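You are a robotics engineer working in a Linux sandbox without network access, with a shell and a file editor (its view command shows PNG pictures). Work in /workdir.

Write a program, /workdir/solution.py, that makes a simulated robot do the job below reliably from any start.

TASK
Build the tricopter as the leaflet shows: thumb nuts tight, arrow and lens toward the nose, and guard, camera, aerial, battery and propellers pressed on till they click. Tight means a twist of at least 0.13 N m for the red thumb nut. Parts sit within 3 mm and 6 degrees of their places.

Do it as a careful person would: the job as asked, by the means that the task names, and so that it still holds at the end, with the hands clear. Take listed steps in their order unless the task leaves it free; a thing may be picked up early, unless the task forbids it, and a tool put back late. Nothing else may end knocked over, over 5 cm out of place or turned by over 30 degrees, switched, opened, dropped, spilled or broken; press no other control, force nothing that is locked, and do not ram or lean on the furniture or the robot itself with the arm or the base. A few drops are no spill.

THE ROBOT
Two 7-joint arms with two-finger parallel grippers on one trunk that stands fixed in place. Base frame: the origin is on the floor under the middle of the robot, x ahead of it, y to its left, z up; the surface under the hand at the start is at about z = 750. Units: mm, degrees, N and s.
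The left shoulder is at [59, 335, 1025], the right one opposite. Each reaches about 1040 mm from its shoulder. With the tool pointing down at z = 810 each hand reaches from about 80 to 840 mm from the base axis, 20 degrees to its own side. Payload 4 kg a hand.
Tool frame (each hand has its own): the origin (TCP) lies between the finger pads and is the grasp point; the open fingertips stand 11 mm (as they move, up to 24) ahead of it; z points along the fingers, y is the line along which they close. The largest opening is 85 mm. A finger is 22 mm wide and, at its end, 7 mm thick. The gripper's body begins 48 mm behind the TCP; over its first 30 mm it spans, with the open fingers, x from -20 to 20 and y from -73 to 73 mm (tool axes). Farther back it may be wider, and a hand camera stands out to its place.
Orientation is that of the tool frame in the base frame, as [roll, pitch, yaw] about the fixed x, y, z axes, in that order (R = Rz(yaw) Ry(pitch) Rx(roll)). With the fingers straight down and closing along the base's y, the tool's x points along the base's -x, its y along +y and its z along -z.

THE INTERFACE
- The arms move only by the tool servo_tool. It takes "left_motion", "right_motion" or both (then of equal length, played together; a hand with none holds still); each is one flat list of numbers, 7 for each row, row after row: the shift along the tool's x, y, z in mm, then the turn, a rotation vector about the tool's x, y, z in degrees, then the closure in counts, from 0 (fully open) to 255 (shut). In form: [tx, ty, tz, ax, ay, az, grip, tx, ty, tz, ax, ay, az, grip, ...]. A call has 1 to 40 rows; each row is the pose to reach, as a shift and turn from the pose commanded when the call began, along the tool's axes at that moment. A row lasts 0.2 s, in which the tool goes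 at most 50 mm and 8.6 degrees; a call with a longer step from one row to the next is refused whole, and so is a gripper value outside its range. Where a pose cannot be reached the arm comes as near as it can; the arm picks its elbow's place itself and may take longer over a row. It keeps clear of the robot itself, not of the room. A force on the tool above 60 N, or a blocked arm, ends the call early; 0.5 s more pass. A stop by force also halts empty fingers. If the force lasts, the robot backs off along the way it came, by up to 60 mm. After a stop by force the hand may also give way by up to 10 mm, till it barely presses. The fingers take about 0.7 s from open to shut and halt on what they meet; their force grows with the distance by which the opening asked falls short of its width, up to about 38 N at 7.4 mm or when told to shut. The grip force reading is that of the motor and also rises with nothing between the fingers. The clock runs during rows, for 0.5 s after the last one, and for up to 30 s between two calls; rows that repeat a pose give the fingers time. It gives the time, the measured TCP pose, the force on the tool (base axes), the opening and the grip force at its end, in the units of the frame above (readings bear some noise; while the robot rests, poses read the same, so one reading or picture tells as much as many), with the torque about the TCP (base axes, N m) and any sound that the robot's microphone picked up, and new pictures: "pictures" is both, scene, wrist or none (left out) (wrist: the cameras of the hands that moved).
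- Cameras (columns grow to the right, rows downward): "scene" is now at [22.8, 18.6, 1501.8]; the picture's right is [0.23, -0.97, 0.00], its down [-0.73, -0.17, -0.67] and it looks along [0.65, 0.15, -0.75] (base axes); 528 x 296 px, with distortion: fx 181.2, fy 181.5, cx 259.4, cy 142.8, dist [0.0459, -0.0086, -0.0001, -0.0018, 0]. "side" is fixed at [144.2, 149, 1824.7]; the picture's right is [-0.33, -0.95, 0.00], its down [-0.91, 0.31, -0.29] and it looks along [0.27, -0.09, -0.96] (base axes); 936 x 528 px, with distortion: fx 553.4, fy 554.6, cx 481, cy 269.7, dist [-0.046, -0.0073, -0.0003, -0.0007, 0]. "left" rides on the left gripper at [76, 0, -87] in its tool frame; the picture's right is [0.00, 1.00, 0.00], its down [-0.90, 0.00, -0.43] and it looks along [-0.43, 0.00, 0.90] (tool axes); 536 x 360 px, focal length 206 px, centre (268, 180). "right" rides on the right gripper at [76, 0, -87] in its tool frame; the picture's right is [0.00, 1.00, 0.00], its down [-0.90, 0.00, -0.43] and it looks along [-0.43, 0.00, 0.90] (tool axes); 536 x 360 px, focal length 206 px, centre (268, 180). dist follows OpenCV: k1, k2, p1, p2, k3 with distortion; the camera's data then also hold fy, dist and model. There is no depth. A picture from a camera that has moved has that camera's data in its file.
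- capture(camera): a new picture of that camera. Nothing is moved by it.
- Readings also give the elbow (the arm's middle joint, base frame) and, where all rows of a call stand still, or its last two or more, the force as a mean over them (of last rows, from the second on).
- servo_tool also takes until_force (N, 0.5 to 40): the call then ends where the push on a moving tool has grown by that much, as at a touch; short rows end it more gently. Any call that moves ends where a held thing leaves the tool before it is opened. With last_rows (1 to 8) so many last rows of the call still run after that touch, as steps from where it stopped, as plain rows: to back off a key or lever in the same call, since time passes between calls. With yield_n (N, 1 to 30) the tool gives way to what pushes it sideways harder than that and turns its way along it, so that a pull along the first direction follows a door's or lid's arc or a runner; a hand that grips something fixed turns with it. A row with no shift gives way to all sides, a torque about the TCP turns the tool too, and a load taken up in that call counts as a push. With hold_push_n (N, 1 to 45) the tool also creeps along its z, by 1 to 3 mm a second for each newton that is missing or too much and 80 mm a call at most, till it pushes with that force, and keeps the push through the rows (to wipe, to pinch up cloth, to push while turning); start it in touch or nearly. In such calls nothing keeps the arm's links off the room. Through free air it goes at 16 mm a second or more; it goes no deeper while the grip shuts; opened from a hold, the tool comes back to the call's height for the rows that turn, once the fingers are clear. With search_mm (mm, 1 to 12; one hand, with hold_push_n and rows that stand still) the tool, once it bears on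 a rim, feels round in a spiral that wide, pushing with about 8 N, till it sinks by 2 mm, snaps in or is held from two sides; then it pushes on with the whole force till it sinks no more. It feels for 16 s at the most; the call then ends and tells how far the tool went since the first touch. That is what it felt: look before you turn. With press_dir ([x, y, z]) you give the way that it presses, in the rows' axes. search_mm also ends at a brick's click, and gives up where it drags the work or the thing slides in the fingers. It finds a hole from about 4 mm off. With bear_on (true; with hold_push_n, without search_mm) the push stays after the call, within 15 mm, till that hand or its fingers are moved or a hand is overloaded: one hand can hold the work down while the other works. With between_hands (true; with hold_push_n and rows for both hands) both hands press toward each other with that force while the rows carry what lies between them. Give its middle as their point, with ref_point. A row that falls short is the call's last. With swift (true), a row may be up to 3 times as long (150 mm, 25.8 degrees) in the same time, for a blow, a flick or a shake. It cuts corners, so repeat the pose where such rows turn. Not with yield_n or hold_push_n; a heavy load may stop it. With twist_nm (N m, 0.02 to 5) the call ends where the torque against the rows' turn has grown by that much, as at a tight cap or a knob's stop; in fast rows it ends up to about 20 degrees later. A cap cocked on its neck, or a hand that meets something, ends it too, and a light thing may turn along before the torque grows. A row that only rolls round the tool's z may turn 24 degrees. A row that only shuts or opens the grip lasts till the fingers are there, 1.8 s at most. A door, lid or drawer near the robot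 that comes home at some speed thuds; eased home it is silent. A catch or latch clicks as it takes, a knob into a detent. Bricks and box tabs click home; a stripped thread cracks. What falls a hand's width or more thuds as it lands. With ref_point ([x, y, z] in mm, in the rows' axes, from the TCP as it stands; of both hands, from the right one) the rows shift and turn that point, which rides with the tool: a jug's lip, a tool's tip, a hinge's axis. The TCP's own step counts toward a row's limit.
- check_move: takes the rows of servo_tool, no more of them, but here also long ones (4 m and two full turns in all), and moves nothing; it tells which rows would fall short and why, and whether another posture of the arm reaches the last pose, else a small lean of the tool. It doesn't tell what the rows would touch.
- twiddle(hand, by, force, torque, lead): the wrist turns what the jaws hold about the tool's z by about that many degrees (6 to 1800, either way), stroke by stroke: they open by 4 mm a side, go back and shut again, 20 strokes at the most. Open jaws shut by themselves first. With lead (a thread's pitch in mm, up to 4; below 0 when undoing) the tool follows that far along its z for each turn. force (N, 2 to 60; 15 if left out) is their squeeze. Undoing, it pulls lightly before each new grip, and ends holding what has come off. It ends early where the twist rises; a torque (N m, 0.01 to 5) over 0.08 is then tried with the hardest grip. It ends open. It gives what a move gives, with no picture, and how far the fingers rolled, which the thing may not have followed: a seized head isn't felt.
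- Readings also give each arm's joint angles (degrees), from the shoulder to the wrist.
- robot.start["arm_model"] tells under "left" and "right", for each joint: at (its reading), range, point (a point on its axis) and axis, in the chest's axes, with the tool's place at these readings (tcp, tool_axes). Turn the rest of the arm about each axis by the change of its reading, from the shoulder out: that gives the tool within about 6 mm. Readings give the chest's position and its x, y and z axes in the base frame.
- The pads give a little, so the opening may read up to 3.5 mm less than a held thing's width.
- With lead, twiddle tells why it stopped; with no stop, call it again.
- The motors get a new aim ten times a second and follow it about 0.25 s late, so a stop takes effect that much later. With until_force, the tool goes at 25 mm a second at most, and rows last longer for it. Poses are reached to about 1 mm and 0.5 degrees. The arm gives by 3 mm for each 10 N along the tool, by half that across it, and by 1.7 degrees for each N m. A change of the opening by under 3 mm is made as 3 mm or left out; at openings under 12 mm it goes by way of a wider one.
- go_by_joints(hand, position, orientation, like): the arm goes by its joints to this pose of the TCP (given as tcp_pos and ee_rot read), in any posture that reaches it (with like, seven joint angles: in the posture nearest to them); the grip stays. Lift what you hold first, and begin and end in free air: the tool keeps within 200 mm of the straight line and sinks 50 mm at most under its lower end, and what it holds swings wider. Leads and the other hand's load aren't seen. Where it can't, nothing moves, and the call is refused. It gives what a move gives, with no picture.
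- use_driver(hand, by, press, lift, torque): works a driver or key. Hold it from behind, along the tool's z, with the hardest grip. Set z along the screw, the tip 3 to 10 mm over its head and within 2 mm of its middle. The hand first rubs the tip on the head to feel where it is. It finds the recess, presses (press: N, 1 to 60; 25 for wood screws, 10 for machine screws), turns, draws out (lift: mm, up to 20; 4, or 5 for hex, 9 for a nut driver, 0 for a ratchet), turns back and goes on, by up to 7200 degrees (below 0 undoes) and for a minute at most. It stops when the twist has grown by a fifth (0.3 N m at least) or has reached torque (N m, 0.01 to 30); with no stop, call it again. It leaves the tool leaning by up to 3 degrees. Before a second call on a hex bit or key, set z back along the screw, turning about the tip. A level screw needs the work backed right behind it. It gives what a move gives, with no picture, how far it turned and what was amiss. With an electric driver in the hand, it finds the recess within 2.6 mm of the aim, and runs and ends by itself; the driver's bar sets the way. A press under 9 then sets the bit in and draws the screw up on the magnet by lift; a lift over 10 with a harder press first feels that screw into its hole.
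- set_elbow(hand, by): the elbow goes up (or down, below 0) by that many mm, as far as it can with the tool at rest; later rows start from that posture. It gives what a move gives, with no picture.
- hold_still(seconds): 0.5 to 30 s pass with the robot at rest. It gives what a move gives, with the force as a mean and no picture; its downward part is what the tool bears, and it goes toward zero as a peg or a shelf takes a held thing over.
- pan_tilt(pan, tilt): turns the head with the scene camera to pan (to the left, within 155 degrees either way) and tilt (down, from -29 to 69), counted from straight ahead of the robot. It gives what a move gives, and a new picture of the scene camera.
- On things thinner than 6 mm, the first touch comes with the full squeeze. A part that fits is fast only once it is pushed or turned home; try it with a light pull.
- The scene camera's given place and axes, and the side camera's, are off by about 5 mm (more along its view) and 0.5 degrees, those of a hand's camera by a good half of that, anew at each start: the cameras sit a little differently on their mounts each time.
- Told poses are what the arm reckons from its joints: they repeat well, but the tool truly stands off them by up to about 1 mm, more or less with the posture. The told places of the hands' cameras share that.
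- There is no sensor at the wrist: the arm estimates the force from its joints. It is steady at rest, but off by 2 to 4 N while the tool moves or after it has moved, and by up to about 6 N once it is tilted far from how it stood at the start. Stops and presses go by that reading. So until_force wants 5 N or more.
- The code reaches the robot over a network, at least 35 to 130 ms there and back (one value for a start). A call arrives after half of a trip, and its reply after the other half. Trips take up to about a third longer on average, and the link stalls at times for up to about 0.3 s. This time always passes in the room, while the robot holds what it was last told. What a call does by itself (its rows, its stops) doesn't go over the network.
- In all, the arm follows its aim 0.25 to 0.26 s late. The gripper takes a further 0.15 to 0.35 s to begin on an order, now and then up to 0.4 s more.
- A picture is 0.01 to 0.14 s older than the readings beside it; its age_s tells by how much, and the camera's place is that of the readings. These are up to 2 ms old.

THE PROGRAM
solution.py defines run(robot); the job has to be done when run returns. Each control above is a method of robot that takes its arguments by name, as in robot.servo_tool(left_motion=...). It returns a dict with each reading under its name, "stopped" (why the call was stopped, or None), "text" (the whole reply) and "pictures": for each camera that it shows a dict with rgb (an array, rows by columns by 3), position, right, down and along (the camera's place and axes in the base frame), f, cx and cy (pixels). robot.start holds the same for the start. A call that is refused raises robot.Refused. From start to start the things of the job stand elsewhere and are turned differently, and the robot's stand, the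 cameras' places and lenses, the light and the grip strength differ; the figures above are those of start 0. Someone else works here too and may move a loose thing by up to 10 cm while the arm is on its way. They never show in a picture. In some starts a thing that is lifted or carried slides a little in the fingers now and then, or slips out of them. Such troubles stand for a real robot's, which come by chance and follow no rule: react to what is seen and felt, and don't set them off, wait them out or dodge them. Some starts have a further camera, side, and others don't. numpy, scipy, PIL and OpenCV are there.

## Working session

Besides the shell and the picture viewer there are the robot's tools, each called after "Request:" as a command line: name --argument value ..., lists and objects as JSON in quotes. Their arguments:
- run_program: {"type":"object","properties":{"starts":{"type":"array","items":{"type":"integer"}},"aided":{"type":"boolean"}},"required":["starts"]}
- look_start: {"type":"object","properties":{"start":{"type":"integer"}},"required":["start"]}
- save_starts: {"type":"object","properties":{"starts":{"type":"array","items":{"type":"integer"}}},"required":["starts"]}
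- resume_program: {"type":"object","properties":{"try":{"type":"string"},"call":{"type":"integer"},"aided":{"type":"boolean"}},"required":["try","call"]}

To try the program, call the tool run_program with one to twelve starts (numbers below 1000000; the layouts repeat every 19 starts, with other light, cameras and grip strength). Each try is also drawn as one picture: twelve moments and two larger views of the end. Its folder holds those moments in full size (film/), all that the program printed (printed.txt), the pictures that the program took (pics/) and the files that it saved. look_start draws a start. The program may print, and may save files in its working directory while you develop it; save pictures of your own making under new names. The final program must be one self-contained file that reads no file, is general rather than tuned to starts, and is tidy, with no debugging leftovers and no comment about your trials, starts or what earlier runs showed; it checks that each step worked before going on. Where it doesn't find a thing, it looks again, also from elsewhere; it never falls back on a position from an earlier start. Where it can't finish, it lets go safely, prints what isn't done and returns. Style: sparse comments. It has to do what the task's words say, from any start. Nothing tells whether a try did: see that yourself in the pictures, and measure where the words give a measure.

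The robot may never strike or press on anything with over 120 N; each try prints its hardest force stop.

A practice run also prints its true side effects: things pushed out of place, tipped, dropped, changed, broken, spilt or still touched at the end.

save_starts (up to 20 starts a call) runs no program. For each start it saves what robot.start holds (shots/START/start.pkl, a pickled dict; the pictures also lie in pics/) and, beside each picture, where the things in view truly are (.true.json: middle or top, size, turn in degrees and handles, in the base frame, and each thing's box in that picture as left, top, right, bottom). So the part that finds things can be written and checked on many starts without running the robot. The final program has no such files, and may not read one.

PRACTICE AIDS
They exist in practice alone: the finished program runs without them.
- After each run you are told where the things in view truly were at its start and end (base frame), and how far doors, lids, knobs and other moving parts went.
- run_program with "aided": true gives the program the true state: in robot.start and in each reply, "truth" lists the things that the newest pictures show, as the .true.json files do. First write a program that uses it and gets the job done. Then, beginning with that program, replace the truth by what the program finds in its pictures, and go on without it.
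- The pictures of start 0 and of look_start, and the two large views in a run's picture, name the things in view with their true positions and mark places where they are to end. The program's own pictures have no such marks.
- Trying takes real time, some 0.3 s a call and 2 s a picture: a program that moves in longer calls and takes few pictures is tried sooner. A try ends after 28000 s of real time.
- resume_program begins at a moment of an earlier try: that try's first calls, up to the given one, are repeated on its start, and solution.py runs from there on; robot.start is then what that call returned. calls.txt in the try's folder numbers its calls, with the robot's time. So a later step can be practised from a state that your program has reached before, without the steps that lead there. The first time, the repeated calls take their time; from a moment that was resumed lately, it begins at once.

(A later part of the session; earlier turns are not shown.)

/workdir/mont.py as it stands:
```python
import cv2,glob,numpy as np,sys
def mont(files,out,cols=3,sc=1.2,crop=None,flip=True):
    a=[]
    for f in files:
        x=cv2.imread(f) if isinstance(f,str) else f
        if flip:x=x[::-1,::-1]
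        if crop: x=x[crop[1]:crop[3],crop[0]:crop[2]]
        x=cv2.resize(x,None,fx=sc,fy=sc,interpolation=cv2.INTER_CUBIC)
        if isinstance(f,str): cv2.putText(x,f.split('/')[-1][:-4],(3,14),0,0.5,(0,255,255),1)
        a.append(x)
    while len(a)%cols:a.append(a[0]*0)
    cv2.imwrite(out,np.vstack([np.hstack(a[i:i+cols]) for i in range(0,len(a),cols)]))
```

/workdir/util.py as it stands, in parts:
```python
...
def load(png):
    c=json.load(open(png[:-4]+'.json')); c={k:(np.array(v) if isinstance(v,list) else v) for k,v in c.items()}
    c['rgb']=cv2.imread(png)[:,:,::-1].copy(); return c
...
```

View /workdir/runs/016_start22/film.png

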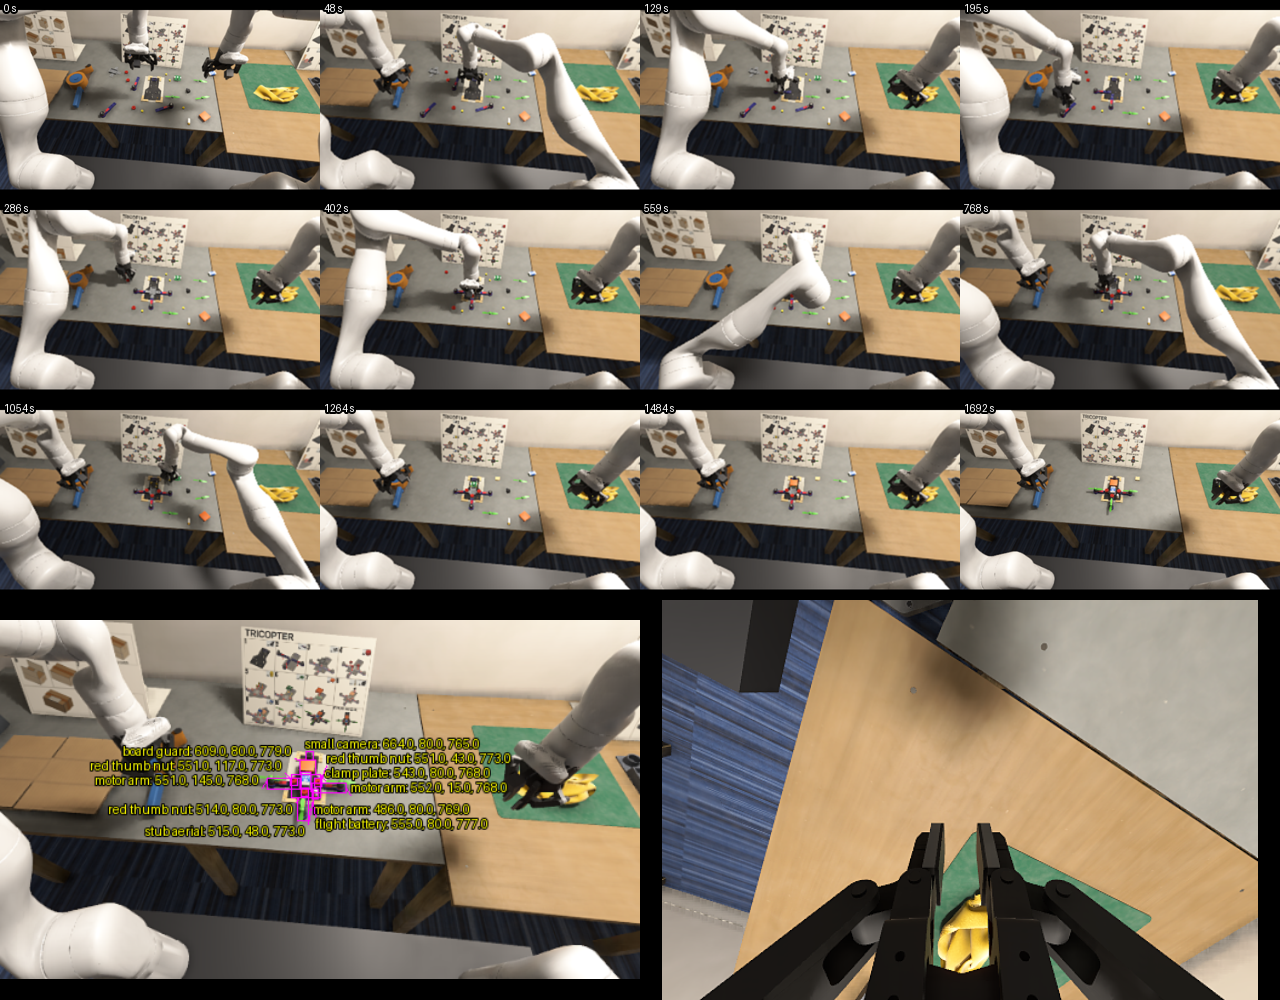

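```bash
cd /workdir; for s in 19 21 22 23 24; do echo "== $s"; awk '/fetch battery/,/fetch propeller/' runs/016_start$s/log.txt | grep -v "CHECKPOINT\|stock\|relocate\| frame " | cut -c1-200 | sed 's/stopped in row \([0-9]*\) ([a-z]* hand): the force on the tool changed/STOP\1/'; done
```

```text
== 19
[479 1276s] fetch battery left cost 2.4 tip [-12.   0.  11.] at [ 434.44 -194.77  750.  ]
[484 1292s]  shut: op 28.1 of 27.4 err [ 0.01 -0.32  0.03] f [-1.9 -0.6  2.2] 28.6
[484 1292s]  taken 0.58 0.99 122 [-0.31  0.29 -0.06  0.08 -0.03 -0.15]
[485 1299s]  hold 0.7 121 [-0.21  0.2  -0.11  0.09 -0.03 -0.25] free 0.84 [-0.41  0.24  0.68  0.37  2.49 -1.09] op 28.1
[485 1299s]  off [ 1.43  0.05 -0.41] [-0.36  2.48 -1.  ]
[486 1301s]  hold 0.84 122 [-0.01  0.04 -0.03 -0.01 -0.    0.01] free 0.84 [ 0.07  0.08 -0.11 -0.55  0.06 -0.3 ] op 28.1
[486 1301s]  off [ 0.15 -0.07  0.02] [-0.03  0.15  0.54]
[488 1305s]  insert battery err [0.51 0.12 5.76] [-2.1  1.3  1.6] STOP10 
[489 1322s]  search err [1.41 0.32 2.86] [-2.1 -1.2  7.3]  the left tool went since the first touch: [0.9, 0.3, -2.6]
[490 1324s]  press 25 went [ 0.3 -0.3 -0.6] [ 0.6 -1.3 -0.3] STOP8   False
[491 1328s]  press 36 went [ 0.6  0.5 -4.6] [-2.6  0.6  2.6] STOP15  False
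[491 1328s]  done battery err [ 2.31  0.52 -2.34] clicked False
[493 1332s]  seated 0.89 1.0 168 [ 1.03 -0.17  4.23 -0.38  5.94 -0.2 ] [0.61 0.44 0.65]
[496 1340s]  press 30 went [-1.3 -1.6 -6. ] [-3.1  1.1  4.1] STOP13 heard: snap True
[497 1342s] fetch propeller left cost 0.9 tip [0. 0. 3.] at [ 369.08 -138.36  749.82]
== 21
[468 1281s] fetch battery left cost 2.4 tip [-12.   0.  11.] at [ 564.44 -128.19  749.93]
[472 1293s]  shut: op 28.1 of 27.4 err [0.18 0.04 0.03] f [ 1.  -0.4 -0.7] 44.2
[472 1293s]  taken 0.74 1.0 118 [-0.31 -0.22  0.03 -0.08  0.01  0.18]
[474 1303s]  hold 0.81 117 [-0.1  -0.02  0.13 -0.02  0.09  0.03] free 0.9 [ 0.22 -0.01  0.17 -0.39  2.16 -0.04] op 28.1
[474 1303s]  off [ 0.21 -0.45  1.18] [-0.12  0.1   0.11]
[475 1305s]  hold 0.82 118 [-0.09 -0.06  0.12 -0.02  0.08 -0.02] free 0.89 [ 0.24 -0.1   0.12 -0.74  2.07 -0.38] op 28.1
[475 1305s]  off [-0.37  0.35 -0.3 ] [0.37 0.13 0.06]
[477 1310s]  insert battery err [ 0.04 -0.03  6.2 ] [ 1.1 -0.9 -0.2] STOP11 
[478 1320s]  search err [1.04 0.67 3.5 ] [-1.1 -2.6  0.3] stopped in row 8 (left hand): it sank and bears again, or is held from two sides; the comm the left tool went since the first touch: [1.0, 0.9
[479 1322s]  on err [1.04 0.67 3.5 ] [-1.  -2.6  0.1] STOP5  
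[480 1324s]  hold 0.82 118 [-0.07 -0.04  0.12 -0.01  0.08 -0.07] free 0.88 [ 0.34 -0.06 -0.01 -0.78  2.06 -0.56] op 28.1
[480 1324s]  off [-1.27  0.03  0.22] [ 0.58 -0.67  0.04]
[481 1326s]  hold 0.85 118 [-0.04 -0.05  0.12 -0.    0.1  -0.1 ] free 0.88 [ 0.48 -0.02 -0.18 -0.7   2.01 -0.52] op 28.1
[481 1326s]  off [0.03 0.12 0.43] [ 0.13 -0.05 -0.05]
[483 1331s]  insert battery err [-0.63 -0.24  5.71] [-1.8  0.4 -0.1] STOP10 
[484 1348s]  search err [-1.23 -0.14  2.81] [ 2.4 -3.6  5.8]  the left tool went since the first touch: [-1.0, 0.0, -2.7]
[485 1350s]  press 25 went [-0.1  0.5 -3. ] [-0.2 -0.6  1.5] STOP9  heard: snap True
[485 1350s]  done battery err [-1.33  0.36 -0.19] clicked True
[487 1354s]  seated 0.95 1.0 157 [ 0.29  0.3   0.14  0.05 -1.08  0.65] [0.6  0.41 0.77]
[487 1354s] fetch propeller left cost 0.9 tip [0. 0. 3.] at [450.34 -89.35 749.84]
== 22
[520 1478s] fetch battery right cost 2.7 tip [-12.   0.  11.] at [ 739.61 -299.62  749.75]
[525 1492s]  shut: op 27.9 of 27.4 err [-0.52 -0.09 -0.15] f [ 0.1 -1.3  0.2] 32.4
[525 1492s]  taken 0.83 1.0 120 [-1.32 -0.09 -0.03 -0.02 -0.06  0.  ]
[526 1498s]  hold 0.75 121 [-0.24  0.01 -0.09  0.02  0.01 -0.16] free 0.85 [-0.32  0.1   0.61  0.07  2.25 -0.44] op 27.9
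[526 1498s]  off [-0.71 -0.31 -0.97] [-0.13  0.2  -0.06]
[527 1501s]  hold 0.75 118 [-0.18  0.05  0.05  0.03  0.05 -0.13] free 0.85 [-0.01  0.07  0.52 -0.05  2.31 -0.43] op 27.9
[527 1501s]  off [ 0.51 -0.2   0.  ] [-0.13  0.24 -0.12]
[529 1506s]  insert battery err [-0.86  0.14  6.04] [-1.3 -1.2  0.3] stopped in row 10 (right hand): the force on the tool change 
[530 1516s]  search err [-2.36 -0.76  4.64] [ 0.  -0.1  0.2] stopped in row 8 (right hand): it sank and bears again, or is held from two sides; the com the right tool went since the first touch: [-1.8
[531 1518s]  on err [-2.36 -0.76  4.64] [ 0.  -0.1  0. ] STOP6 
[532 1520s]  hold 0.76 119 [-0.15  0.08  0.09  0.02  0.06 -0.09] free 0.85 [ 0.05  0.07  0.54 -0.09  2.24 -0.28] op 27.9
[532 1520s]  off [1.82 0.99 0.4 ] [-0.67  1.02  0.24]
[533 1522s]  hold 0.75 119 [-0.1   0.04  0.14  0.01  0.07 -0.07] free 0.85 [ 0.11  0.04  0.55 -0.14  2.15 -0.25] op 27.9
[533 1522s]  off [-0.11  0.18  0.14] [-0.09  0.13  0.21]
[535 1527s]  insert battery err [-0.04  0.09  5.54] [-0.2 -1.3  0.4] stopped in row 10 (right hand): the force on the tool change 
[536 1537s]  search err [-1.74 -1.21  4.24] [1.4 0.  0.8] stopped in row 8 (right hand): it sank and bears again, or is held from two sides; the com the right tool went since the first touch: [-1.4, -
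[537 1539s]  on err [-1.64 -1.21  4.24] [1.  0.1 0.5] STOP6 
[538 1541s]  hold 0.75 120 [-0.08  0.04  0.09  0.01  0.06 -0.05] free 0.84 [ 0.19  0.04  0.41  0.05  2.07 -0.06] op 27.9
[538 1541s]  off [0.84 1.24 0.23] [-1.18  0.49  0.14]
[539 1543s]  hold 0.74 120 [-0.04  0.02  0.05  0.01  0.04 -0.05] free 0.82 [ 0.31  0.    0.29 -0.08  2.05 -0.16] op 27.9
[539 1543s]  off [ 0.7  -0.04  0.53] [-0.14  0.05  0.02]
[541 1548s]  insert battery err [-0.2   0.43  6.03] [-1.4 -0.1  1. ] stopped in row 11 (right hand): the force on the tool change 
[542 1565s]  search err [1.2  0.53 2.83] [-11.2   0.6   9.8]  the right tool went since the first touch: [1.7, 0.0, -3.1]
[543 1568s]  press 25 went [ 0.2 -0.3 -2.6] [-1.9 -2.2  0.6] STOP8 heard: snap True
[543 1568s]  done battery err [1.4  0.23 0.23] clicked True
[545 1571s]  seated 0.96 1.0 148 [ 0.52  0.19  0.23 -0.14  2.2   0.76] [0.65 0.4  0.76]
[545 1571s] fetch propeller right cost 1.0 tip [0. 0. 3.] at [420.33 -31.05 749.24]
== 23
[416 1077s] fetch battery right cost 2.1 tip [-12.   0.  11.] at [427.56 -39.19 750.03]
[420 1087s]  shut: op 28.1 of 27.4 err [-0.64 -0.17 -0.31] f [ 0.6 -0.9  0.5] 42.6
[420 1087s]  taken 0.68 1.0 120 [ 0.2  -0.08 -0.05 -0.02 -0.04  0.04]
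[421 1092s]  hold 0.69 120 [-0.01  0.17  0.01  0.06 -0.07 -0.2 ] free 0.87 [-1.25 -0.04  1.76 -0.11  1.22 -0.89] op 28.1
[421 1092s] TROUBLE Slid the battery slid in the fingers
[422 1098s]  hold 0.87 123 [-0.03  0.11 -0.09  0.02  0.1  -0.11] free 0.87 [ 0.63  0.28 -0.78 -0.11  1.03  0.12] op 28.1
[424 1103s]  set down [-0.61  0.66 -0.76] None [2.  0.4 0.7]
[426 1106s] fetch battery right cost 2.1 tip [-12.   0.  11.] at [472.54 -49.54 750.04]
[430 1114s]  shut: op 28.1 of 27.4 err [-0.07 -0.1   0.16] f [0.3 0.  1. ] 42.4
[430 1114s]  taken 0.65 1.0 120 [-0.41  0.12 -0.04  0.03 -0.03 -0.09]
[431 1120s]  hold 0.76 120 [-0.23  0.03 -0.08  0.02 -0.01 -0.11] free 0.83 [-0.61  0.11  1.18  0.29  2.29 -0.09] op 28.1
[431 1120s]  off [0.57 0.34 0.76] [-0.07  0.01  0.29]
[432 1122s]  hold 0.77 120 [-0.12  0.    0.05  0.01 -0.03 -0.08] free 0.81 [-0.53  0.1   1.35  0.19  2.24  0.02] op 28.1
[432 1122s]  off [-0.2   0.44 -0.13] [-0.1   0.01 -0.25]
[434 1126s]  insert battery err [-0.25  0.27  6.95] [1.4 0.4 1.6] stopped in row 10 (right hand): the force on the tool change 
[435 1136s]  search err [0.55 0.97 4.35] [ 1.  -0.9  0.7] stopped in row 8 (right hand): it sank and bears again, or is held from two sides; the com the right tool went since the first touch: [0.7, 0.
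[436 1137s]  on err [0.55 0.97 4.35] [ 1.2 -0.6  0.4] STOP5 
[437 1139s]  hold 0.74 120 [-0.08 -0.02  0.05  0.01 -0.05 -0.14] free 0.83 [-0.11  0.07  0.95 -0.1   2.43 -0.56] op 28.1
[437 1139s]  off [-0.75 -1.28  0.57] [ 0.58 -1.06 -0.11]
[438 1141s]  hold 0.77 121 [-0.08  0.03  0.06  0.02 -0.04 -0.07] free 0.81 [-0.62  0.07  1.49 -0.19  2.12 -0.12] op 28.1
[438 1141s]  off [-0.49  0.6  -0.59] [-0.02 -0.1  -0.2 ]
[440 1146s]  insert battery err [-0.11 -0.11  6.97] [ 1.3 -0.9  1.3] STOP9 
[441 1163s]  search err [-1.61 -0.81  4.47] [9.1 1.  7.3]  the right tool went since the first touch: [-1.9, -0.7, -2.2]
[442 1165s]  on err [-1.61 -0.81  4.57] [ 2.8 -0.3  0.9] STOP6 
[443 1167s]  hold 0.8 120 [-0.1   0.13  0.02  0.05 -0.04 -0.15] free 0.86 [-0.3   0.12  1.06  0.36  2.2  -0.26] op 28.1
[443 1167s]  off [0.91 0.72 0.97] [-0.91  1.27  0.49]
[444 1169s]  hold 0.8 119 [-0.08 -0.09  0.1  -0.02 -0.04 -0.05] free 0.85 [-0.33  0.    1.24 -0.11  2.23 -0.27] op 28.1
[444 1169s]  off [ 0.15 -0.23 -0.43] [-0.02 -0.11  0.06]
[446 1174s]  insert battery err [ 0.25 -0.03  6.48] [0.8 0.3 1.3] stopped in row 10 (right hand): the force on the tool change 
[447 1187s]  search err [ 0.95 -2.13  4.28] [ 2.1  0.5 -0.2] stopped in row 8 (right hand): it sank and bears again, or is held from two sides; the com the right tool went since the first touch: [0.5,
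[448 1189s]  on err [ 0.95 -2.03  4.28] [1.9 0.4 0. ] STOP6 
[449 1191s] TROUBLE Trouble the battery does not go on
[450 1197s]  hold 0.58 119 [ 0.47 -0.11  0.43 -0.04 -0.21  0.08] free 0.82 [ 1.07  0.12  2.02 -0.34  5.66 -0.3 ] op 28.1
[452 1201s]  set down [0.8  0.13 0.63] None [ 1.1 -1.   4.4]
[468 1254s] fetch battery right cost 2.1 tip [-12.   0.  11.] at [471.29 -49.71 749.96]
[473 1281s]  shut: op 28.1 of 27.4 err [ 0.61  0.3  -0.08] f [ 1.8 -1.1  0.9] 43.3
[473 1281s]  taken 0.74 1.0 120 [-0.64  0.11  0.06  0.03  0.01 -0.08]
[474 1287s]  hold 0.79 120 [-0.18  0.1   0.14  0.02  0.12 -0.04] free 0.89 [-0.17  0.21  0.46 -0.04  2.06 -0.12] op 28.1
[474 1287s]  off [ 0.87 -0.95 -0.53] [-0.26 -0.13 -0.04]
[475 1289s]  hold 0.81 121 [-0.15  0.15  0.17  0.04  0.09 -0.09] free 0.87 [ 0.04  0.19  0.28 -0.01  2.02 -0.07] op 28.1
[475 1289s]  off [0.18 0.29 0.55] [ 0.24 -0.04 -0.13]
[477 1293s]  insert battery err [-0.04  0.36  6.28] [ 0.7 -1.   2.2] stopped in row 10 (right hand): the force on the tool change 
[478 1304s]  search err [-1.64 -0.64  4.58] [2.1 0.4 0.6] stopped in row 8 (right hand): it sank and bears again, or is held from two sides; the com the right tool went since the first touch: [-1.6, -
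[479 1306s]  on err [-1.64 -0.64  4.58] [2.1 0.1 0.4] STOP6 
[480 1308s]  hold 0.85 122 [-0.12  0.03  0.21  0.    0.1  -0.03] free 0.87 [ 0.12  0.1   0.12 -0.16  1.85  0.12] op 28.1
[480 1308s]  off [1.67 1.12 0.51] [-1.    1.05 -0.38]
[481 1310s]  hold 0.76 123 [ 0.35 -0.22  0.49 -0.06 -0.1   0.08] free 0.83 [ 0.52  0.05  2.42 -0.1   4.91 -0.09] op 28.1
[481 1310s]  off [-0.88 -0.39  0.66] [ 0.01 -0.29  0.05]
[482 1312s]  hold 0.8 123 [ 0.07 -0.08  0.29 -0.02  0.01  0.01] free 0.85 [ 0.22  0.18  2.06  0.16  4.97 -0.09] op 28.1
[482 1312s]  off [-0.25  0.11  0.1 ] [-0.02  0.27  0.04]
[484 1317s]  insert battery err [0.24 0.4  6.83] [1.1 0.2 1.2] stopped in row 10 (right hand): the force on the tool change 
[485 1326s]  search err [0.64 1.5  4.73] [-0.6  0.1  1.6] stopped in row 8 (right hand): it sank and bears again, or is held from two sides; the com the right tool went since the first touch: [0.3, 1.
[486 1328s]  on err [0.64 1.5  4.83] [0.  0.5 1.4] STOP6 
[487 1330s]  hold 0.84 122 [ 0.03 -0.02  0.38 -0.    0.09 -0.02] free 0.83 [ 0.34  0.17  1.59  0.2   5.06 -0.4 ] op 28.1
[487 1330s]  off [ 0.46 -1.25  0.73] [ 0.61 -0.29 -0.16]
[488 1332s]  hold 0.85 122 [-0.11  0.    0.24  0.    0.12 -0.02] free 0.83 [ 0.16  0.23  1.45  0.29  4.9  -0.04] op 28.1
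[488 1332s]  off [-0.12  0.06  0.37] [ 0.13 -0.21 -0.23]
[490 1336s]  insert battery err [-0.98  0.06  6.66] [-0.8  0.9  2.1] STOP9 
[491 1343s]  search err [-2.68 -0.94  6.46] [1.3 0.4 1.1] stopped in row 8 (right hand): it sank and bears again, or is held from two sides; the com the right tool went since the first touch: [-2.1, -
[492 1345s]  on err [-2.58 -0.84  6.56] [1.5 0.4 1.2] STOP6 
[493 1347s] TROUBLE Trouble the battery does not go on
[494 1353s]  hold 0.76 122 [-0.12 -0.03  0.13 -0.    0.09 -0.04] free 0.81 [ 0.34  0.14  1.19 -0.44  4.96 -0.61] op 28.1
[496 1357s]  set down [ 0.13 -0.12  1.28] None [ 1.2 -0.5  3.8]
[512 1409s] fetch battery right cost 2.1 tip [-12.   0.  11.] at [470.58 -50.23 749.8 ]
[517 1433s]  shut: op 28.1 of 27.4 err [ 0.06 -0.04 -0.09] f [ 0.8 -0.2  0.5] 42.6
[517 1433s]  taken 0.64 1.0 120 [-0.37 -0.07 -0.02 -0.02 -0.07  0.01]
[518 1438s]  hold 0.71 120 [-0.19 -0.03 -0.15 -0.   -0.08 -0.08] free 0.86 [-0.76 -0.05  1.02 -0.32  1.9  -0.62] op 28.1
[518 1438s]  off [ 1.24 -0.66 -0.08] [ 0.13  1.7  -0.59]
[519 1441s]  hold 0.84 122 [-0.01  0.05 -0.03  0.01 -0.04 -0.06] free 0.86 [-0.22  0.01  0.22 -0.61 -0.16 -0.49] op 28.1
[519 1441s]  off [-0.05  0.03  0.16] [ 0.2   0.39 -0.11]
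[521 1445s]  insert battery err [-0.02  0.31  5.12] [1.6 0.  1.6] stopped in row 11 (right hand): the force on the tool change 
[522 1462s]  search err [-0.02  2.11  2.52] [ 5.3 -3.   6.8]  the right tool went since the first touch: [-0.6, 1.4, -2.7]
[523 1464s]  press 25 went [-0.1 -0.4 -2.7] [ 1.6 -0.6  0.7] STOP6 heard: snap True
[523 1464s]  done battery err [-0.12  1.71 -0.18] clicked True
[525 1468s]  seated 0.93 1.0 153 [ 0.09  0.73  1.21 -0.89  1.41  0.61] [0.62 0.4  0.74]
[525 1468s] fetch propeller right cost 1.1 tip [0. 0. 3.] at [ 612.65 -103.14  748.94]
== 24
[526 1429s] fetch battery left cost 3.1 tip [-6.  0. 12.] at [ 783.33 -188.57  749.74]
[530 1441s]  shut: op 28.1 of 27.4 err [-0.19 -0.03  0.16] f [-0.2  2.7 -0.1] 33.4
[530 1441s]  taken 0.99 0.98 83 [ 0.23  0.16 -0.08  0.02  0.01  0.11]
[531 1446s]  hold 0.98 83 [-0.    0.07 -0.01  0.03 -0.03 -0.01] free 0.92 [ 0.16  0.06 -1.42  0.2  -2.74  0.08] op 28.1
[533 1451s]  set down [ 0.68 -0.37 -0.4 ] None [-1.3  2.8  0.9]
[535 1454s] fetch battery left cost 2.1 tip [-12.   0.  11.] at [ 480.08 -140.65  750.02]
[539 1464s]  shut: op 28.1 of 27.4 err [ 0.15 -0.01  0.23] f [0.3 0.9 0.9] 32.6
[539 1464s]  taken 0.49 1.0 120 [-0.35  0.08 -0.01  0.03 -0.   -0.08]
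[540 1470s]  hold 0.74 119 [-0.13  0.07 -0.08  0.02  0.06 -0.05] free 0.87 [0.24 0.18 0.02 0.06 2.49 0.39] op 28.1
[540 1470s]  off [ 2.05 -0.82 -0.19] [-0.09  2.53  0.37]
[541 1472s]  hold 0.84 119 [-0.02 -0.    0.01 -0.   -0.02 -0.04] free 0.84 [-0.09 -0.02  0.09 -0.38 -0.09 -0.46] op 28.1
[541 1472s]  off [0.33 0.04 0.16] [-0.22  0.16 -0.06]
[543 1476s]  insert battery err [ 0.25 -0.49  5.62] [1.4 0.5 0.9] STOP10 
[544 1494s]  search err [ 1.65 -1.79  2.82] [-2.3  4.1  5.9]  the left tool went since the first touch: [1.4, -1.4, -2.9]
[545 1496s]  press 25 went [-0.4  0.1 -1.8] [-2.2  3.1  0.4] STOP9   False
[546 1500s]  press 36 went [ 0.6  0.  -2.5] [-2.2  4.6  3.1] STOP14 heard: snap True
[546 1500s]  done battery err [ 1.85 -1.69 -1.48] clicked True
[548 1504s]  seated 0.94 1.0 149 [ 0.36 -0.45  0.68  0.61  1.24 -0.35] [0.66 0.41 0.75]
[548 1504s] fetch propeller left cost 0.8 tip [0. 0. 2.] at [524.82 -27.69 749.98]
```

```bash
cd /workdir; cat vm.py; python - <<'EOF'
import json,glob
f=sorted(glob.glob('shots/0/pics/*.true.json') or glob.glob('shots/0/*.true.json') or glob.glob('shots/0/**/*.true.json',recursive=True))
print(f)
d=json.load(open(f[-1]))
for t in (d if isinstance(d,list) else d.get('things',d)): print(t)
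EOF
ls runs/016_start22/film; ls runs/016_start22/v*_54[0-9]_*.jpg
```

```text
import sys,glob
from mont import mont
import cv2
d=glob.glob(f'runs/{sys.argv[1]}*')[0];a,b=int(sys.argv[2]),int(sys.argv[3]);tags=sys.argv[4:]
f=[x for x in sorted(glob.glob(d+'/v*.jpg')) if a<=int(x.split('/v')[-1].split('_')[1])<=b and (not tags or x[:-4].split('_')[-1] in tags)]
mont([cv2.imread(x) for x in f[:16]],'/tmp/a.png',4 if len(f)>6 else min(3,len(f)),0.75 if len(f)>6 else 1,flip=False)
['shots/0/pics/000_left.true.json', 'shots/0/pics/000_right.true.json', 'shots/0/pics/000_scene.true.json', 'shots/0/pics/000_side.true.json']
{'name': 'motor arm', 'centre': [356.0, 235.0, 768.0], 'size': [108.0, 29.0, 37.0], 'yaw': -105.0, 'tilt': 0, 'foot_top_z': [750.0, 787.0], 'box': [378, 336, 434, 351]}
{'name': 'motor arm', 'centre': [316.0, 100.0, 768.0], 'size': [108.0, 29.0, 37.0], 'yaw': -91.0, 'tilt': 0, 'foot_top_z': [750.0, 787.0], 'box': [450, 328, 506, 355]}
{'name': 'motor arm', 'centre': [457.0, 322.0, 768.0], 'size': [108.0, 29.0, 37.0], 'yaw': 100.0, 'tilt': 0, 'foot_top_z': [750.0, 787.0], 'box': [322, 294, 375, 328]}
{'name': 'clamp plate', 'centre': [564.0, 321.0, 756.0], 'size': [92.0, 76.0, 12.0], 'yaw': -72.0, 'tilt': 0, 'foot_top_z': [750.0, 762.0], 'box': [313, 242, 356, 279]}
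{'name': 'damper sleeve', 'centre': [560.0, 167.0, 756.0], 'size': [12.0, 12.0, 12.0], 'yaw': 154.0, 'tilt': 0, 'foot_top_z': [750.0, 762.0]}
{'name': 'damper sleeve', 'centre': [425.0, -70.0, 756.0], 'size': [12.0, 12.0, 12.0], 'yaw': 84.0, 'tilt': 0, 'foot_top_z': [750.0, 762.0], 'box': [537, 261, 544, 268]}
{'name': 'damper sleeve', 'centre': [512.0, 135.0, 756.0], 'size': [12.0, 12.0, 12.0], 'yaw': 149.0, 'tilt': 0, 'foot_top_z': [750.0, 762.0], 'box': [427, 253, 434, 260]}
{'name': 'damper sleeve', 'centre': [587.0, -145.0, 756.0], 'size': [12.0, 12.0, 12.0], 'yaw': -114.0, 'tilt': 0, 'foot_top_z': [750.0, 762.0], 'box': [544, 180, 550, 188]}
{'name': 'flight board', 'centre': [640.0, -195.0, 764.0], 'size': [42.0, 42.0, 8.0], 'yaw': -69.0, 'tilt': 0, 'foot_top_z': [760.0, 768.0], 'box': [547, 143, 575, 168]}
{'name': 'red thumb nut', 'centre': [509.0, 191.0, 757.0], 'size': [23.0, 23.0, 15.0], 'yaw': 151.0, 'tilt': 0, 'foot_top_z': [750.0, 765.0], 'box': [399, 259, 411, 271]}
{'name': 'red thumb nut', 'centre': [499.0, -108.0, 757.0], 'size': [23.0, 23.0, 15.0], 'yaw': -54.0, 'tilt': 0, 'foot_top_z': [750.0, 765.0], 'box': [540, 220, 551, 232]}
{'name': 'red thumb nut', 'centre': [404.0, 143.0, 757.0], 'size': [23.0, 23.0, 15.0], 'yaw': -135.0, 'tilt': 0, 'foot_top_z': [750.0, 765.0], 'box': [437, 300, 449, 313]}
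{'name': 'board guard', 'centre': [562.0, -91.0, 760.0], 'size': [45.0, 45.0, 20.0], 'yaw': -70.0, 'tilt': 0, 'foot_top_z': [750.0, 770.0], 'box': [513, 186, 543, 215]}
{'name': 'small camera', 'centre': [781.0, -267.0, 760.0], 'size': [19.0, 28.0, 20.0], 'yaw': 31.0, 'tilt': 0, 'foot_top_z': [750.0, 770.0], 'box': [562, 84, 575, 99]}
{'name': 'flight battery', 'centre': [434.0, -194.0, 759.0], 'size': [28.0, 48.0, 19.0], 'yaw': -80.0, 'tilt': 0, 'foot_top_z': [750.0, 769.0], 'box': [584, 228, 609, 255]}
{'name': 'stub aerial', 'centre': [417.0, -249.0, 756.0], 'size': [13.0, 13.0, 37.0], 'yaw': -68.0, 'tilt': 90, 'foot_top_z': [750.0, 763.0], 'box': [615, 234, 631, 250]}
00_0s.png
01_48s.png
02_129s.png
03_195s.png
04_286s.png
05_402s.png
06_559s.png
07_768s.png
08_1054s.png
09_1264s.png
10_1484s.png
11_1692s.png
runs/016_start22/v144_545_seated.jpg
runs/016_start22/v145_546_pick.jpg
runs/016_start22/v146_549_taken.jpg
```

```bash
cd /workdir; python vm.py 016_start22 524 545; cp /tmp/a.png /tmp/b.png; python vm.py 016_start19 484 497
```

```text
(no output)
```

View /tmp/a.png

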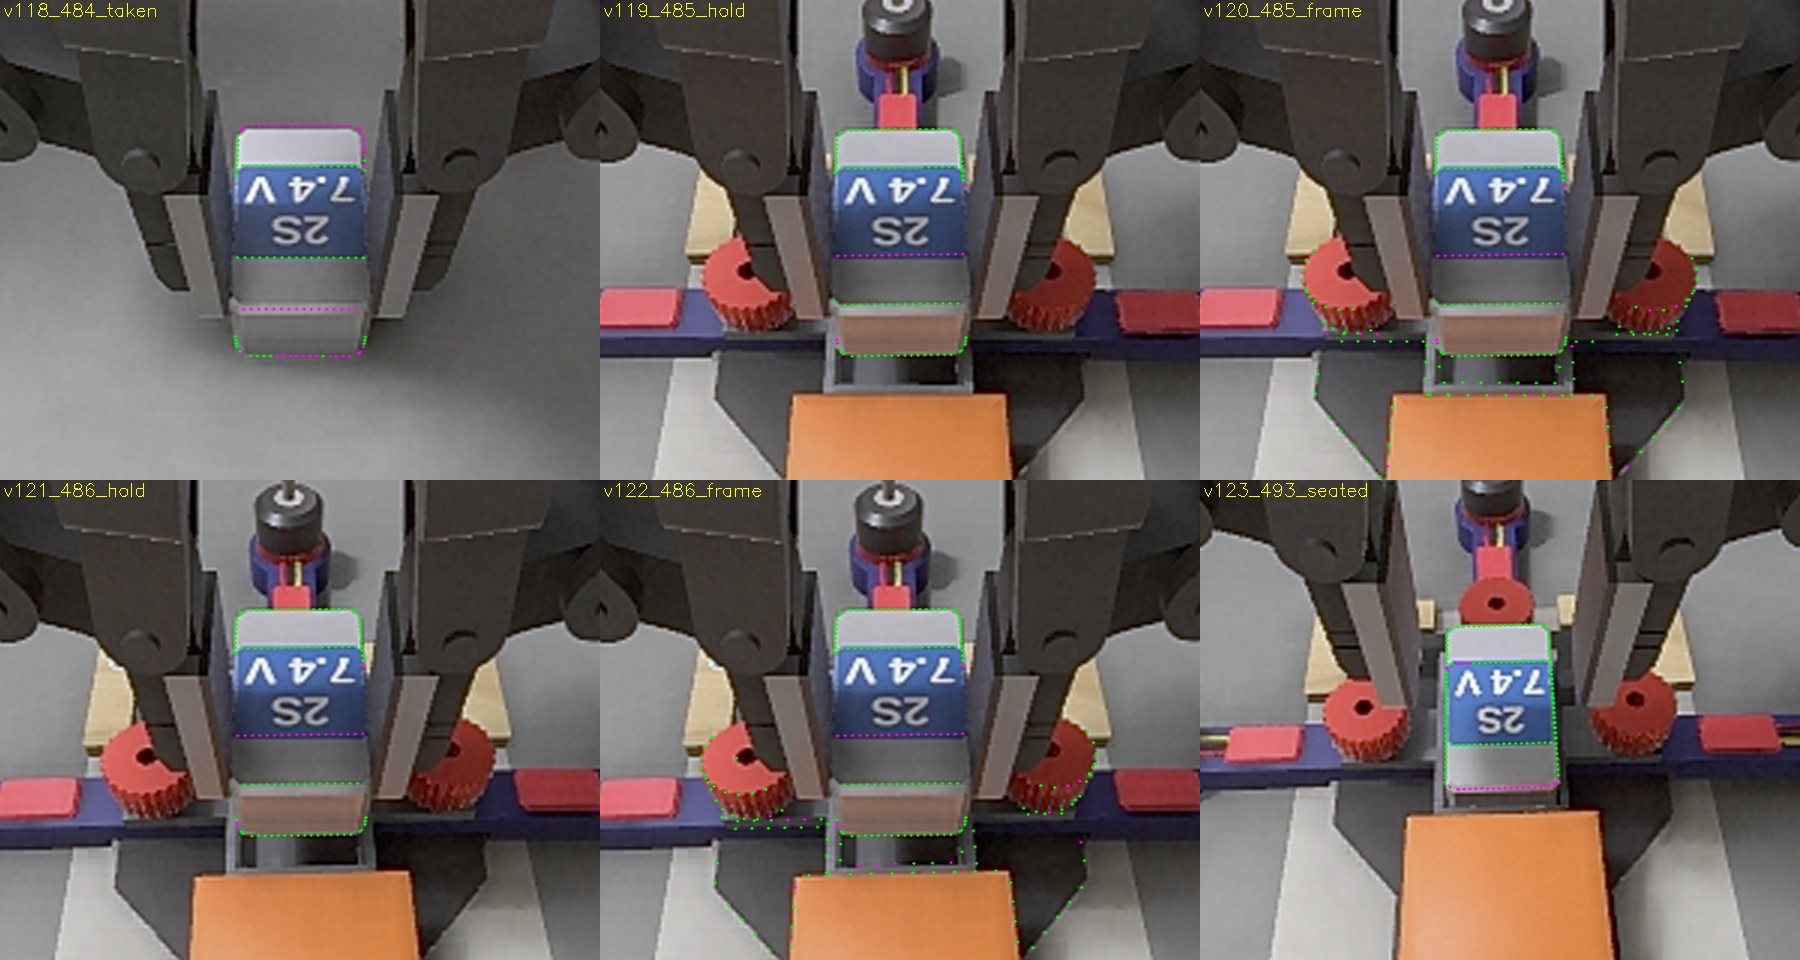

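```bash
cd /workdir; cat > lg.sh <<'EOF'
#!/bin/sh
# lg.sh RUN call0 call1
awk -v a=$2 -v b=$3 '{n=substr($1,2)+0; if (n>=a && n<=b) print}' /workdir/runs/$1/log.txt | sed 's/stopped in row \([0-9]*\) ([a-z]* hand): the force on the tool change[d ]*/STOP\1 /; s/stopped in row [0-9]* ([a-z]* hand): it sank and bears again, or is held from two sides; the com[m]*/SANK/; s/the [a-z]* tool went since the first touch/went/' | cut -c1-${4:-190}
EOF
chmod +x lg.sh; ./lg.sh 016_start20 76 190 | grep -v "CHECKPOINT"
```

```text
[76 292s]  hold 0.71 354 [ 0.    0.07  0.05 -0.01 -0.06 -0.  ] free 0.71 [-0.06  0.09  0.15 -0.08 -0.14 -0.02] op 34.8
[76 292s]  frame 0.97 168 [ 0.18  0.07  0.    0.04 -0.01 -0.03] [0.12 0.12 0.33 0.11]
[76 292s]  off [-0.34 -0.29 -0.28] [ 0.26 -0.02  0.07]
[78 298s]  insert clamp plate err [ 0.17 -0.53 -0.02] [-0.6 -1.9  2.1]  
[78 298s]  done clamp plate err [ 0.17 -0.53 -0.02] clicked False
[80 301s]  seated 0.79 1.0 422 [-0.02 -0.55  0.51  0.52  0.5  -0.11] [0.23 0.1  0.42]
[80 301s] fetch thumb nut left cost 1.5 tip [ 0.  0. 10.] at [379.81 -39.96 749.87]
[81 306s] relocate thumb nut [0.72] 0.72 moved [ 0.38 -0.45 -0.09] -1.1 z 749.78
[84 311s]  shut: op 22.8 of 22.5 err [ 0.12 -0.69  0.29] f [ 1.5 -2.6 -0.5] 31.5
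[84 311s]  taken 0.49 1.0 85 [-0.04  0.13 -0.    0.02 -0.    0.  ]
[85 315s]  hold 0.59 86 [-0.08  0.15 -0.04  0.02  0.02  0.  ] free 0.81 [-0.65  0.4   1.47  0.77  4.02 -0.05] op 22.8
[85 315s] TROUBLE Slid the thumb nut slid in the fingers
[86 319s]  hold 0.86 86 [-0.04  0.01  0.04 -0.01 -0.02  0.  ] free 0.87 [-0.85  0.03  0.89 -0.21 -0.96  0.01] op 22.8
[88 324s]  set down [ 0.33 -0.57 -1.58] None [-0.8 -2.9  2.9]
[90 327s] relocate thumb nut [0.82] 0.82 moved [ 0.67 -1.31 -0.16] -1.5 z 749.84
[90 327s] fetch thumb nut left cost 1.5 tip [ 0.  0. 10.] at [560.67 178.69 749.84]
[91 331s] relocate thumb nut [0.81] 0.81 moved [-0.38  0.23 -0.12] -0.3 z 749.72
[94 336s]  shut: op 22.4 of 22.5 err [ 0.93 -0.03  0.25] f [ 0.9 -2.4  0.4] 32.0
[94 336s]  taken 0.75 1.0 80 [-0.32 -0.06  0.02 -0.01  0.01 -0.  ]
[95 341s]  hold 0.73 80 [ 0.07 -0.01  0.18  0.    0.01 -0.  ] free 0.82 [-0.91 -0.04  2.21 -0.25  3.59  0.02] op 22.4
[95 341s]  frame 0.84 550 [-0.18 -0.33  0.03  0.05  0.01  0.16] [0.08 0.07 0.17 0.08]
[95 341s]  off [ 0.18 -0.45 -0.25] [ 0.02 -0.39  0.23]
[97 345s]  insert left thumb nut err [0.87 0.08 4.26] [-1.1 -1.1  0.9] STOP7 
[98 348s]   stroke 150 err [0.17 0.08 3.86] f [-3.2 -1.4  0.9] op 22.4 j7 99.7 None 
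[99 350s]    twist -0.01
[103 358s]   stroke 330 err [0.67 0.58 3.86] f [ 3.1 -3.2 -0.8] op 22.4 j7 110.0 None 
[104 359s]    twist 0.04
[108 367s]   stroke 510 err [0.17 0.68 3.16] f [ 1.6 -3.3  0.2] op 22.4 j7 109.6 None 
[109 369s]    twist 0.02
[113 377s]   stroke 690 err [0.27 1.08 2.56] f [ 0.1 -4.3 -1. ] op 22.4 j7 110.4 None 
[114 378s]    twist -0.03
[118 387s]   stroke 870 err [-0.03  0.78  2.46] f [-0.1 -2.1  1.2] op 22.4 j7 110.3 None 
[119 388s]    twist -0.04
[123 396s]   stroke 1050 err [-0.03  0.78  1.86] f [ 0.9 -0.8  0.8] op 22.4 j7 110.2 None 
[124 398s]    twist -0.05
[128 406s]   stroke 1230 err [-0.03  0.78  1.46] f [-2.1 -5.3  2. ] op 22.4 j7 110.4 None 
[129 407s]    twist 0.07
[133 415s]   stroke 1410 err [0.47 0.68 2.36] f [ 1.7 -4.   1.7] op 22.4 j7 110.1 None 
[134 416s]    twist -0.02
[138 425s]   stroke 1590 err [0.07 0.58 1.66] f [-0.5 -1.5  0.7] op 22.4 j7 110.3 None 
[139 426s]    twist -0.12
[143 434s]   stroke 1770 err [0.37 0.58 0.26] f [ 2.1 -4.5  1. ] op 22.4 j7 110.1 None 
[144 436s]    twist 0.02
[148 444s]   stroke 1950 err [0.17 0.68 0.26] f [ 4.2 -3.4  0.8] op 22.4 j7 109.5 None 
[149 444s]    twist -0.02
[153 454s]   stroke 2130 err [-0.13  0.38 -0.04] f [2.4 1.8 2.1] op 22.4 j7 109.4 None 
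[154 455s]    twist -0.01
[158 467s]   stroke 2310 err [-1.23  0.68 -0.34] f [ 0.5 -7.4  2. ] op 22.8 j7 165.7 None 
[159 468s]    twist 0.1
[163 480s]   stroke 2490 err [-0.63  0.38 -0.14] f [ 0.9 -2.  -0.5] op 22.8 j7 172.7 None 
[164 481s]    twist 0.18
[168 493s]   stroke 2670 err [-0.83  0.68 -0.64] f [ 0.1 -5.2  0.8] op 22.8 j7 168.6 None 
[169 494s]    twist 0.19
[169 494s]  done left thumb nut err [-0.83  1.38  0.26] clicked False
[171 498s]  seated 0.89 1.0 128 [ 0.1   0.5   0.36  0.56 -0.19 -0.08] [0.6  0.32 1.14]
[171 498s] fetch thumb nut left cost 1.5 tip [ 0.  0. 10.] at [675.85 131.49 749.83]
[172 504s] relocate thumb nut [0.78] 0.8 moved [-0.12 -0.33 -0.2 ] -1.4 z 749.64
[175 509s]  shut: op 22.8 of 22.5 err [-0.01  0.15  1.03] f [ 0.  -2.2  1.4] 31.5
[175 509s]  taken 0.77 1.0 84 [-0.34  0.03  0.05  0.    0.01 -0.  ]
[176 514s]  hold 0.71 84 [ 0.01  0.01  0.09  0.01  0.02 -0.  ] free 0.85 [-0.77 -0.09  1.72  0.1   3.73 -0.01] op 22.8
[176 514s] TROUBLE Slid the thumb nut slid in the fingers
[177 518s]  hold 0.77 84 [-0.01  0.05  0.02  0.01 -0.   -0.  ] free 0.76 [-0.31  0.02  0.36  0.19 -0.34 -0.01] op 22.8
[179 523s]  set down [-0.47 -0.2  -1.02] None [-0.7 -1.6  1. ]
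[181 527s] relocate thumb nut [0.79] 0.79 moved [ 0.17 -0.84 -0.07] -0.7 z 749.93
[181 527s] fetch thumb nut left cost 1.5 tip [ 0.  0. 10.] at [390.17 -40.84 749.93]
[182 530s] relocate thumb nut [0.78] 0.78 moved [-0.17 -0.13 -0.07] 0.2 z 749.86
[185 535s]  shut: op 22.8 of 22.5 err [-0.1  -0.03  0.61] f [ 1.2 -1.4  1.4] 31.5
[185 535s]  taken 0.55 1.0 84 [-0.69  0.08 -0.    0.02  0.02  0.  ]
[186 539s]  hold 0.77 84 [ 0.05  0.09  0.18  0.02 -0.   -0.  ] free 0.82 [-1.11  0.06  1.88  0.78  0.1  -0.  ] op 22.8
[186 539s]  frame 0.81 671 [-0.17  0.21  0.18  0.11 -0.06 -0.27] [0.06 0.08 0.17 0.07]
[186 539s]  off [-0.39  0.04  0.8 ] [ 0.3   0.21 -0.  ]
[188 543s]  insert tail thumb nut err [0.69 0.12 3.8 ] [-0.4 -1.   3.2] STOP8 
[189 545s]   stroke 150 err [ 1.09 -0.18  3.8 ] f [ 2.7 -3.4  1.1] op 22.8 j7 102.8 None 
[190 547s]    twist -0.01
```

```bash
cd /workdir; python vm.py 016_start20 78 180 taken hold
```

```text
(no output)
```

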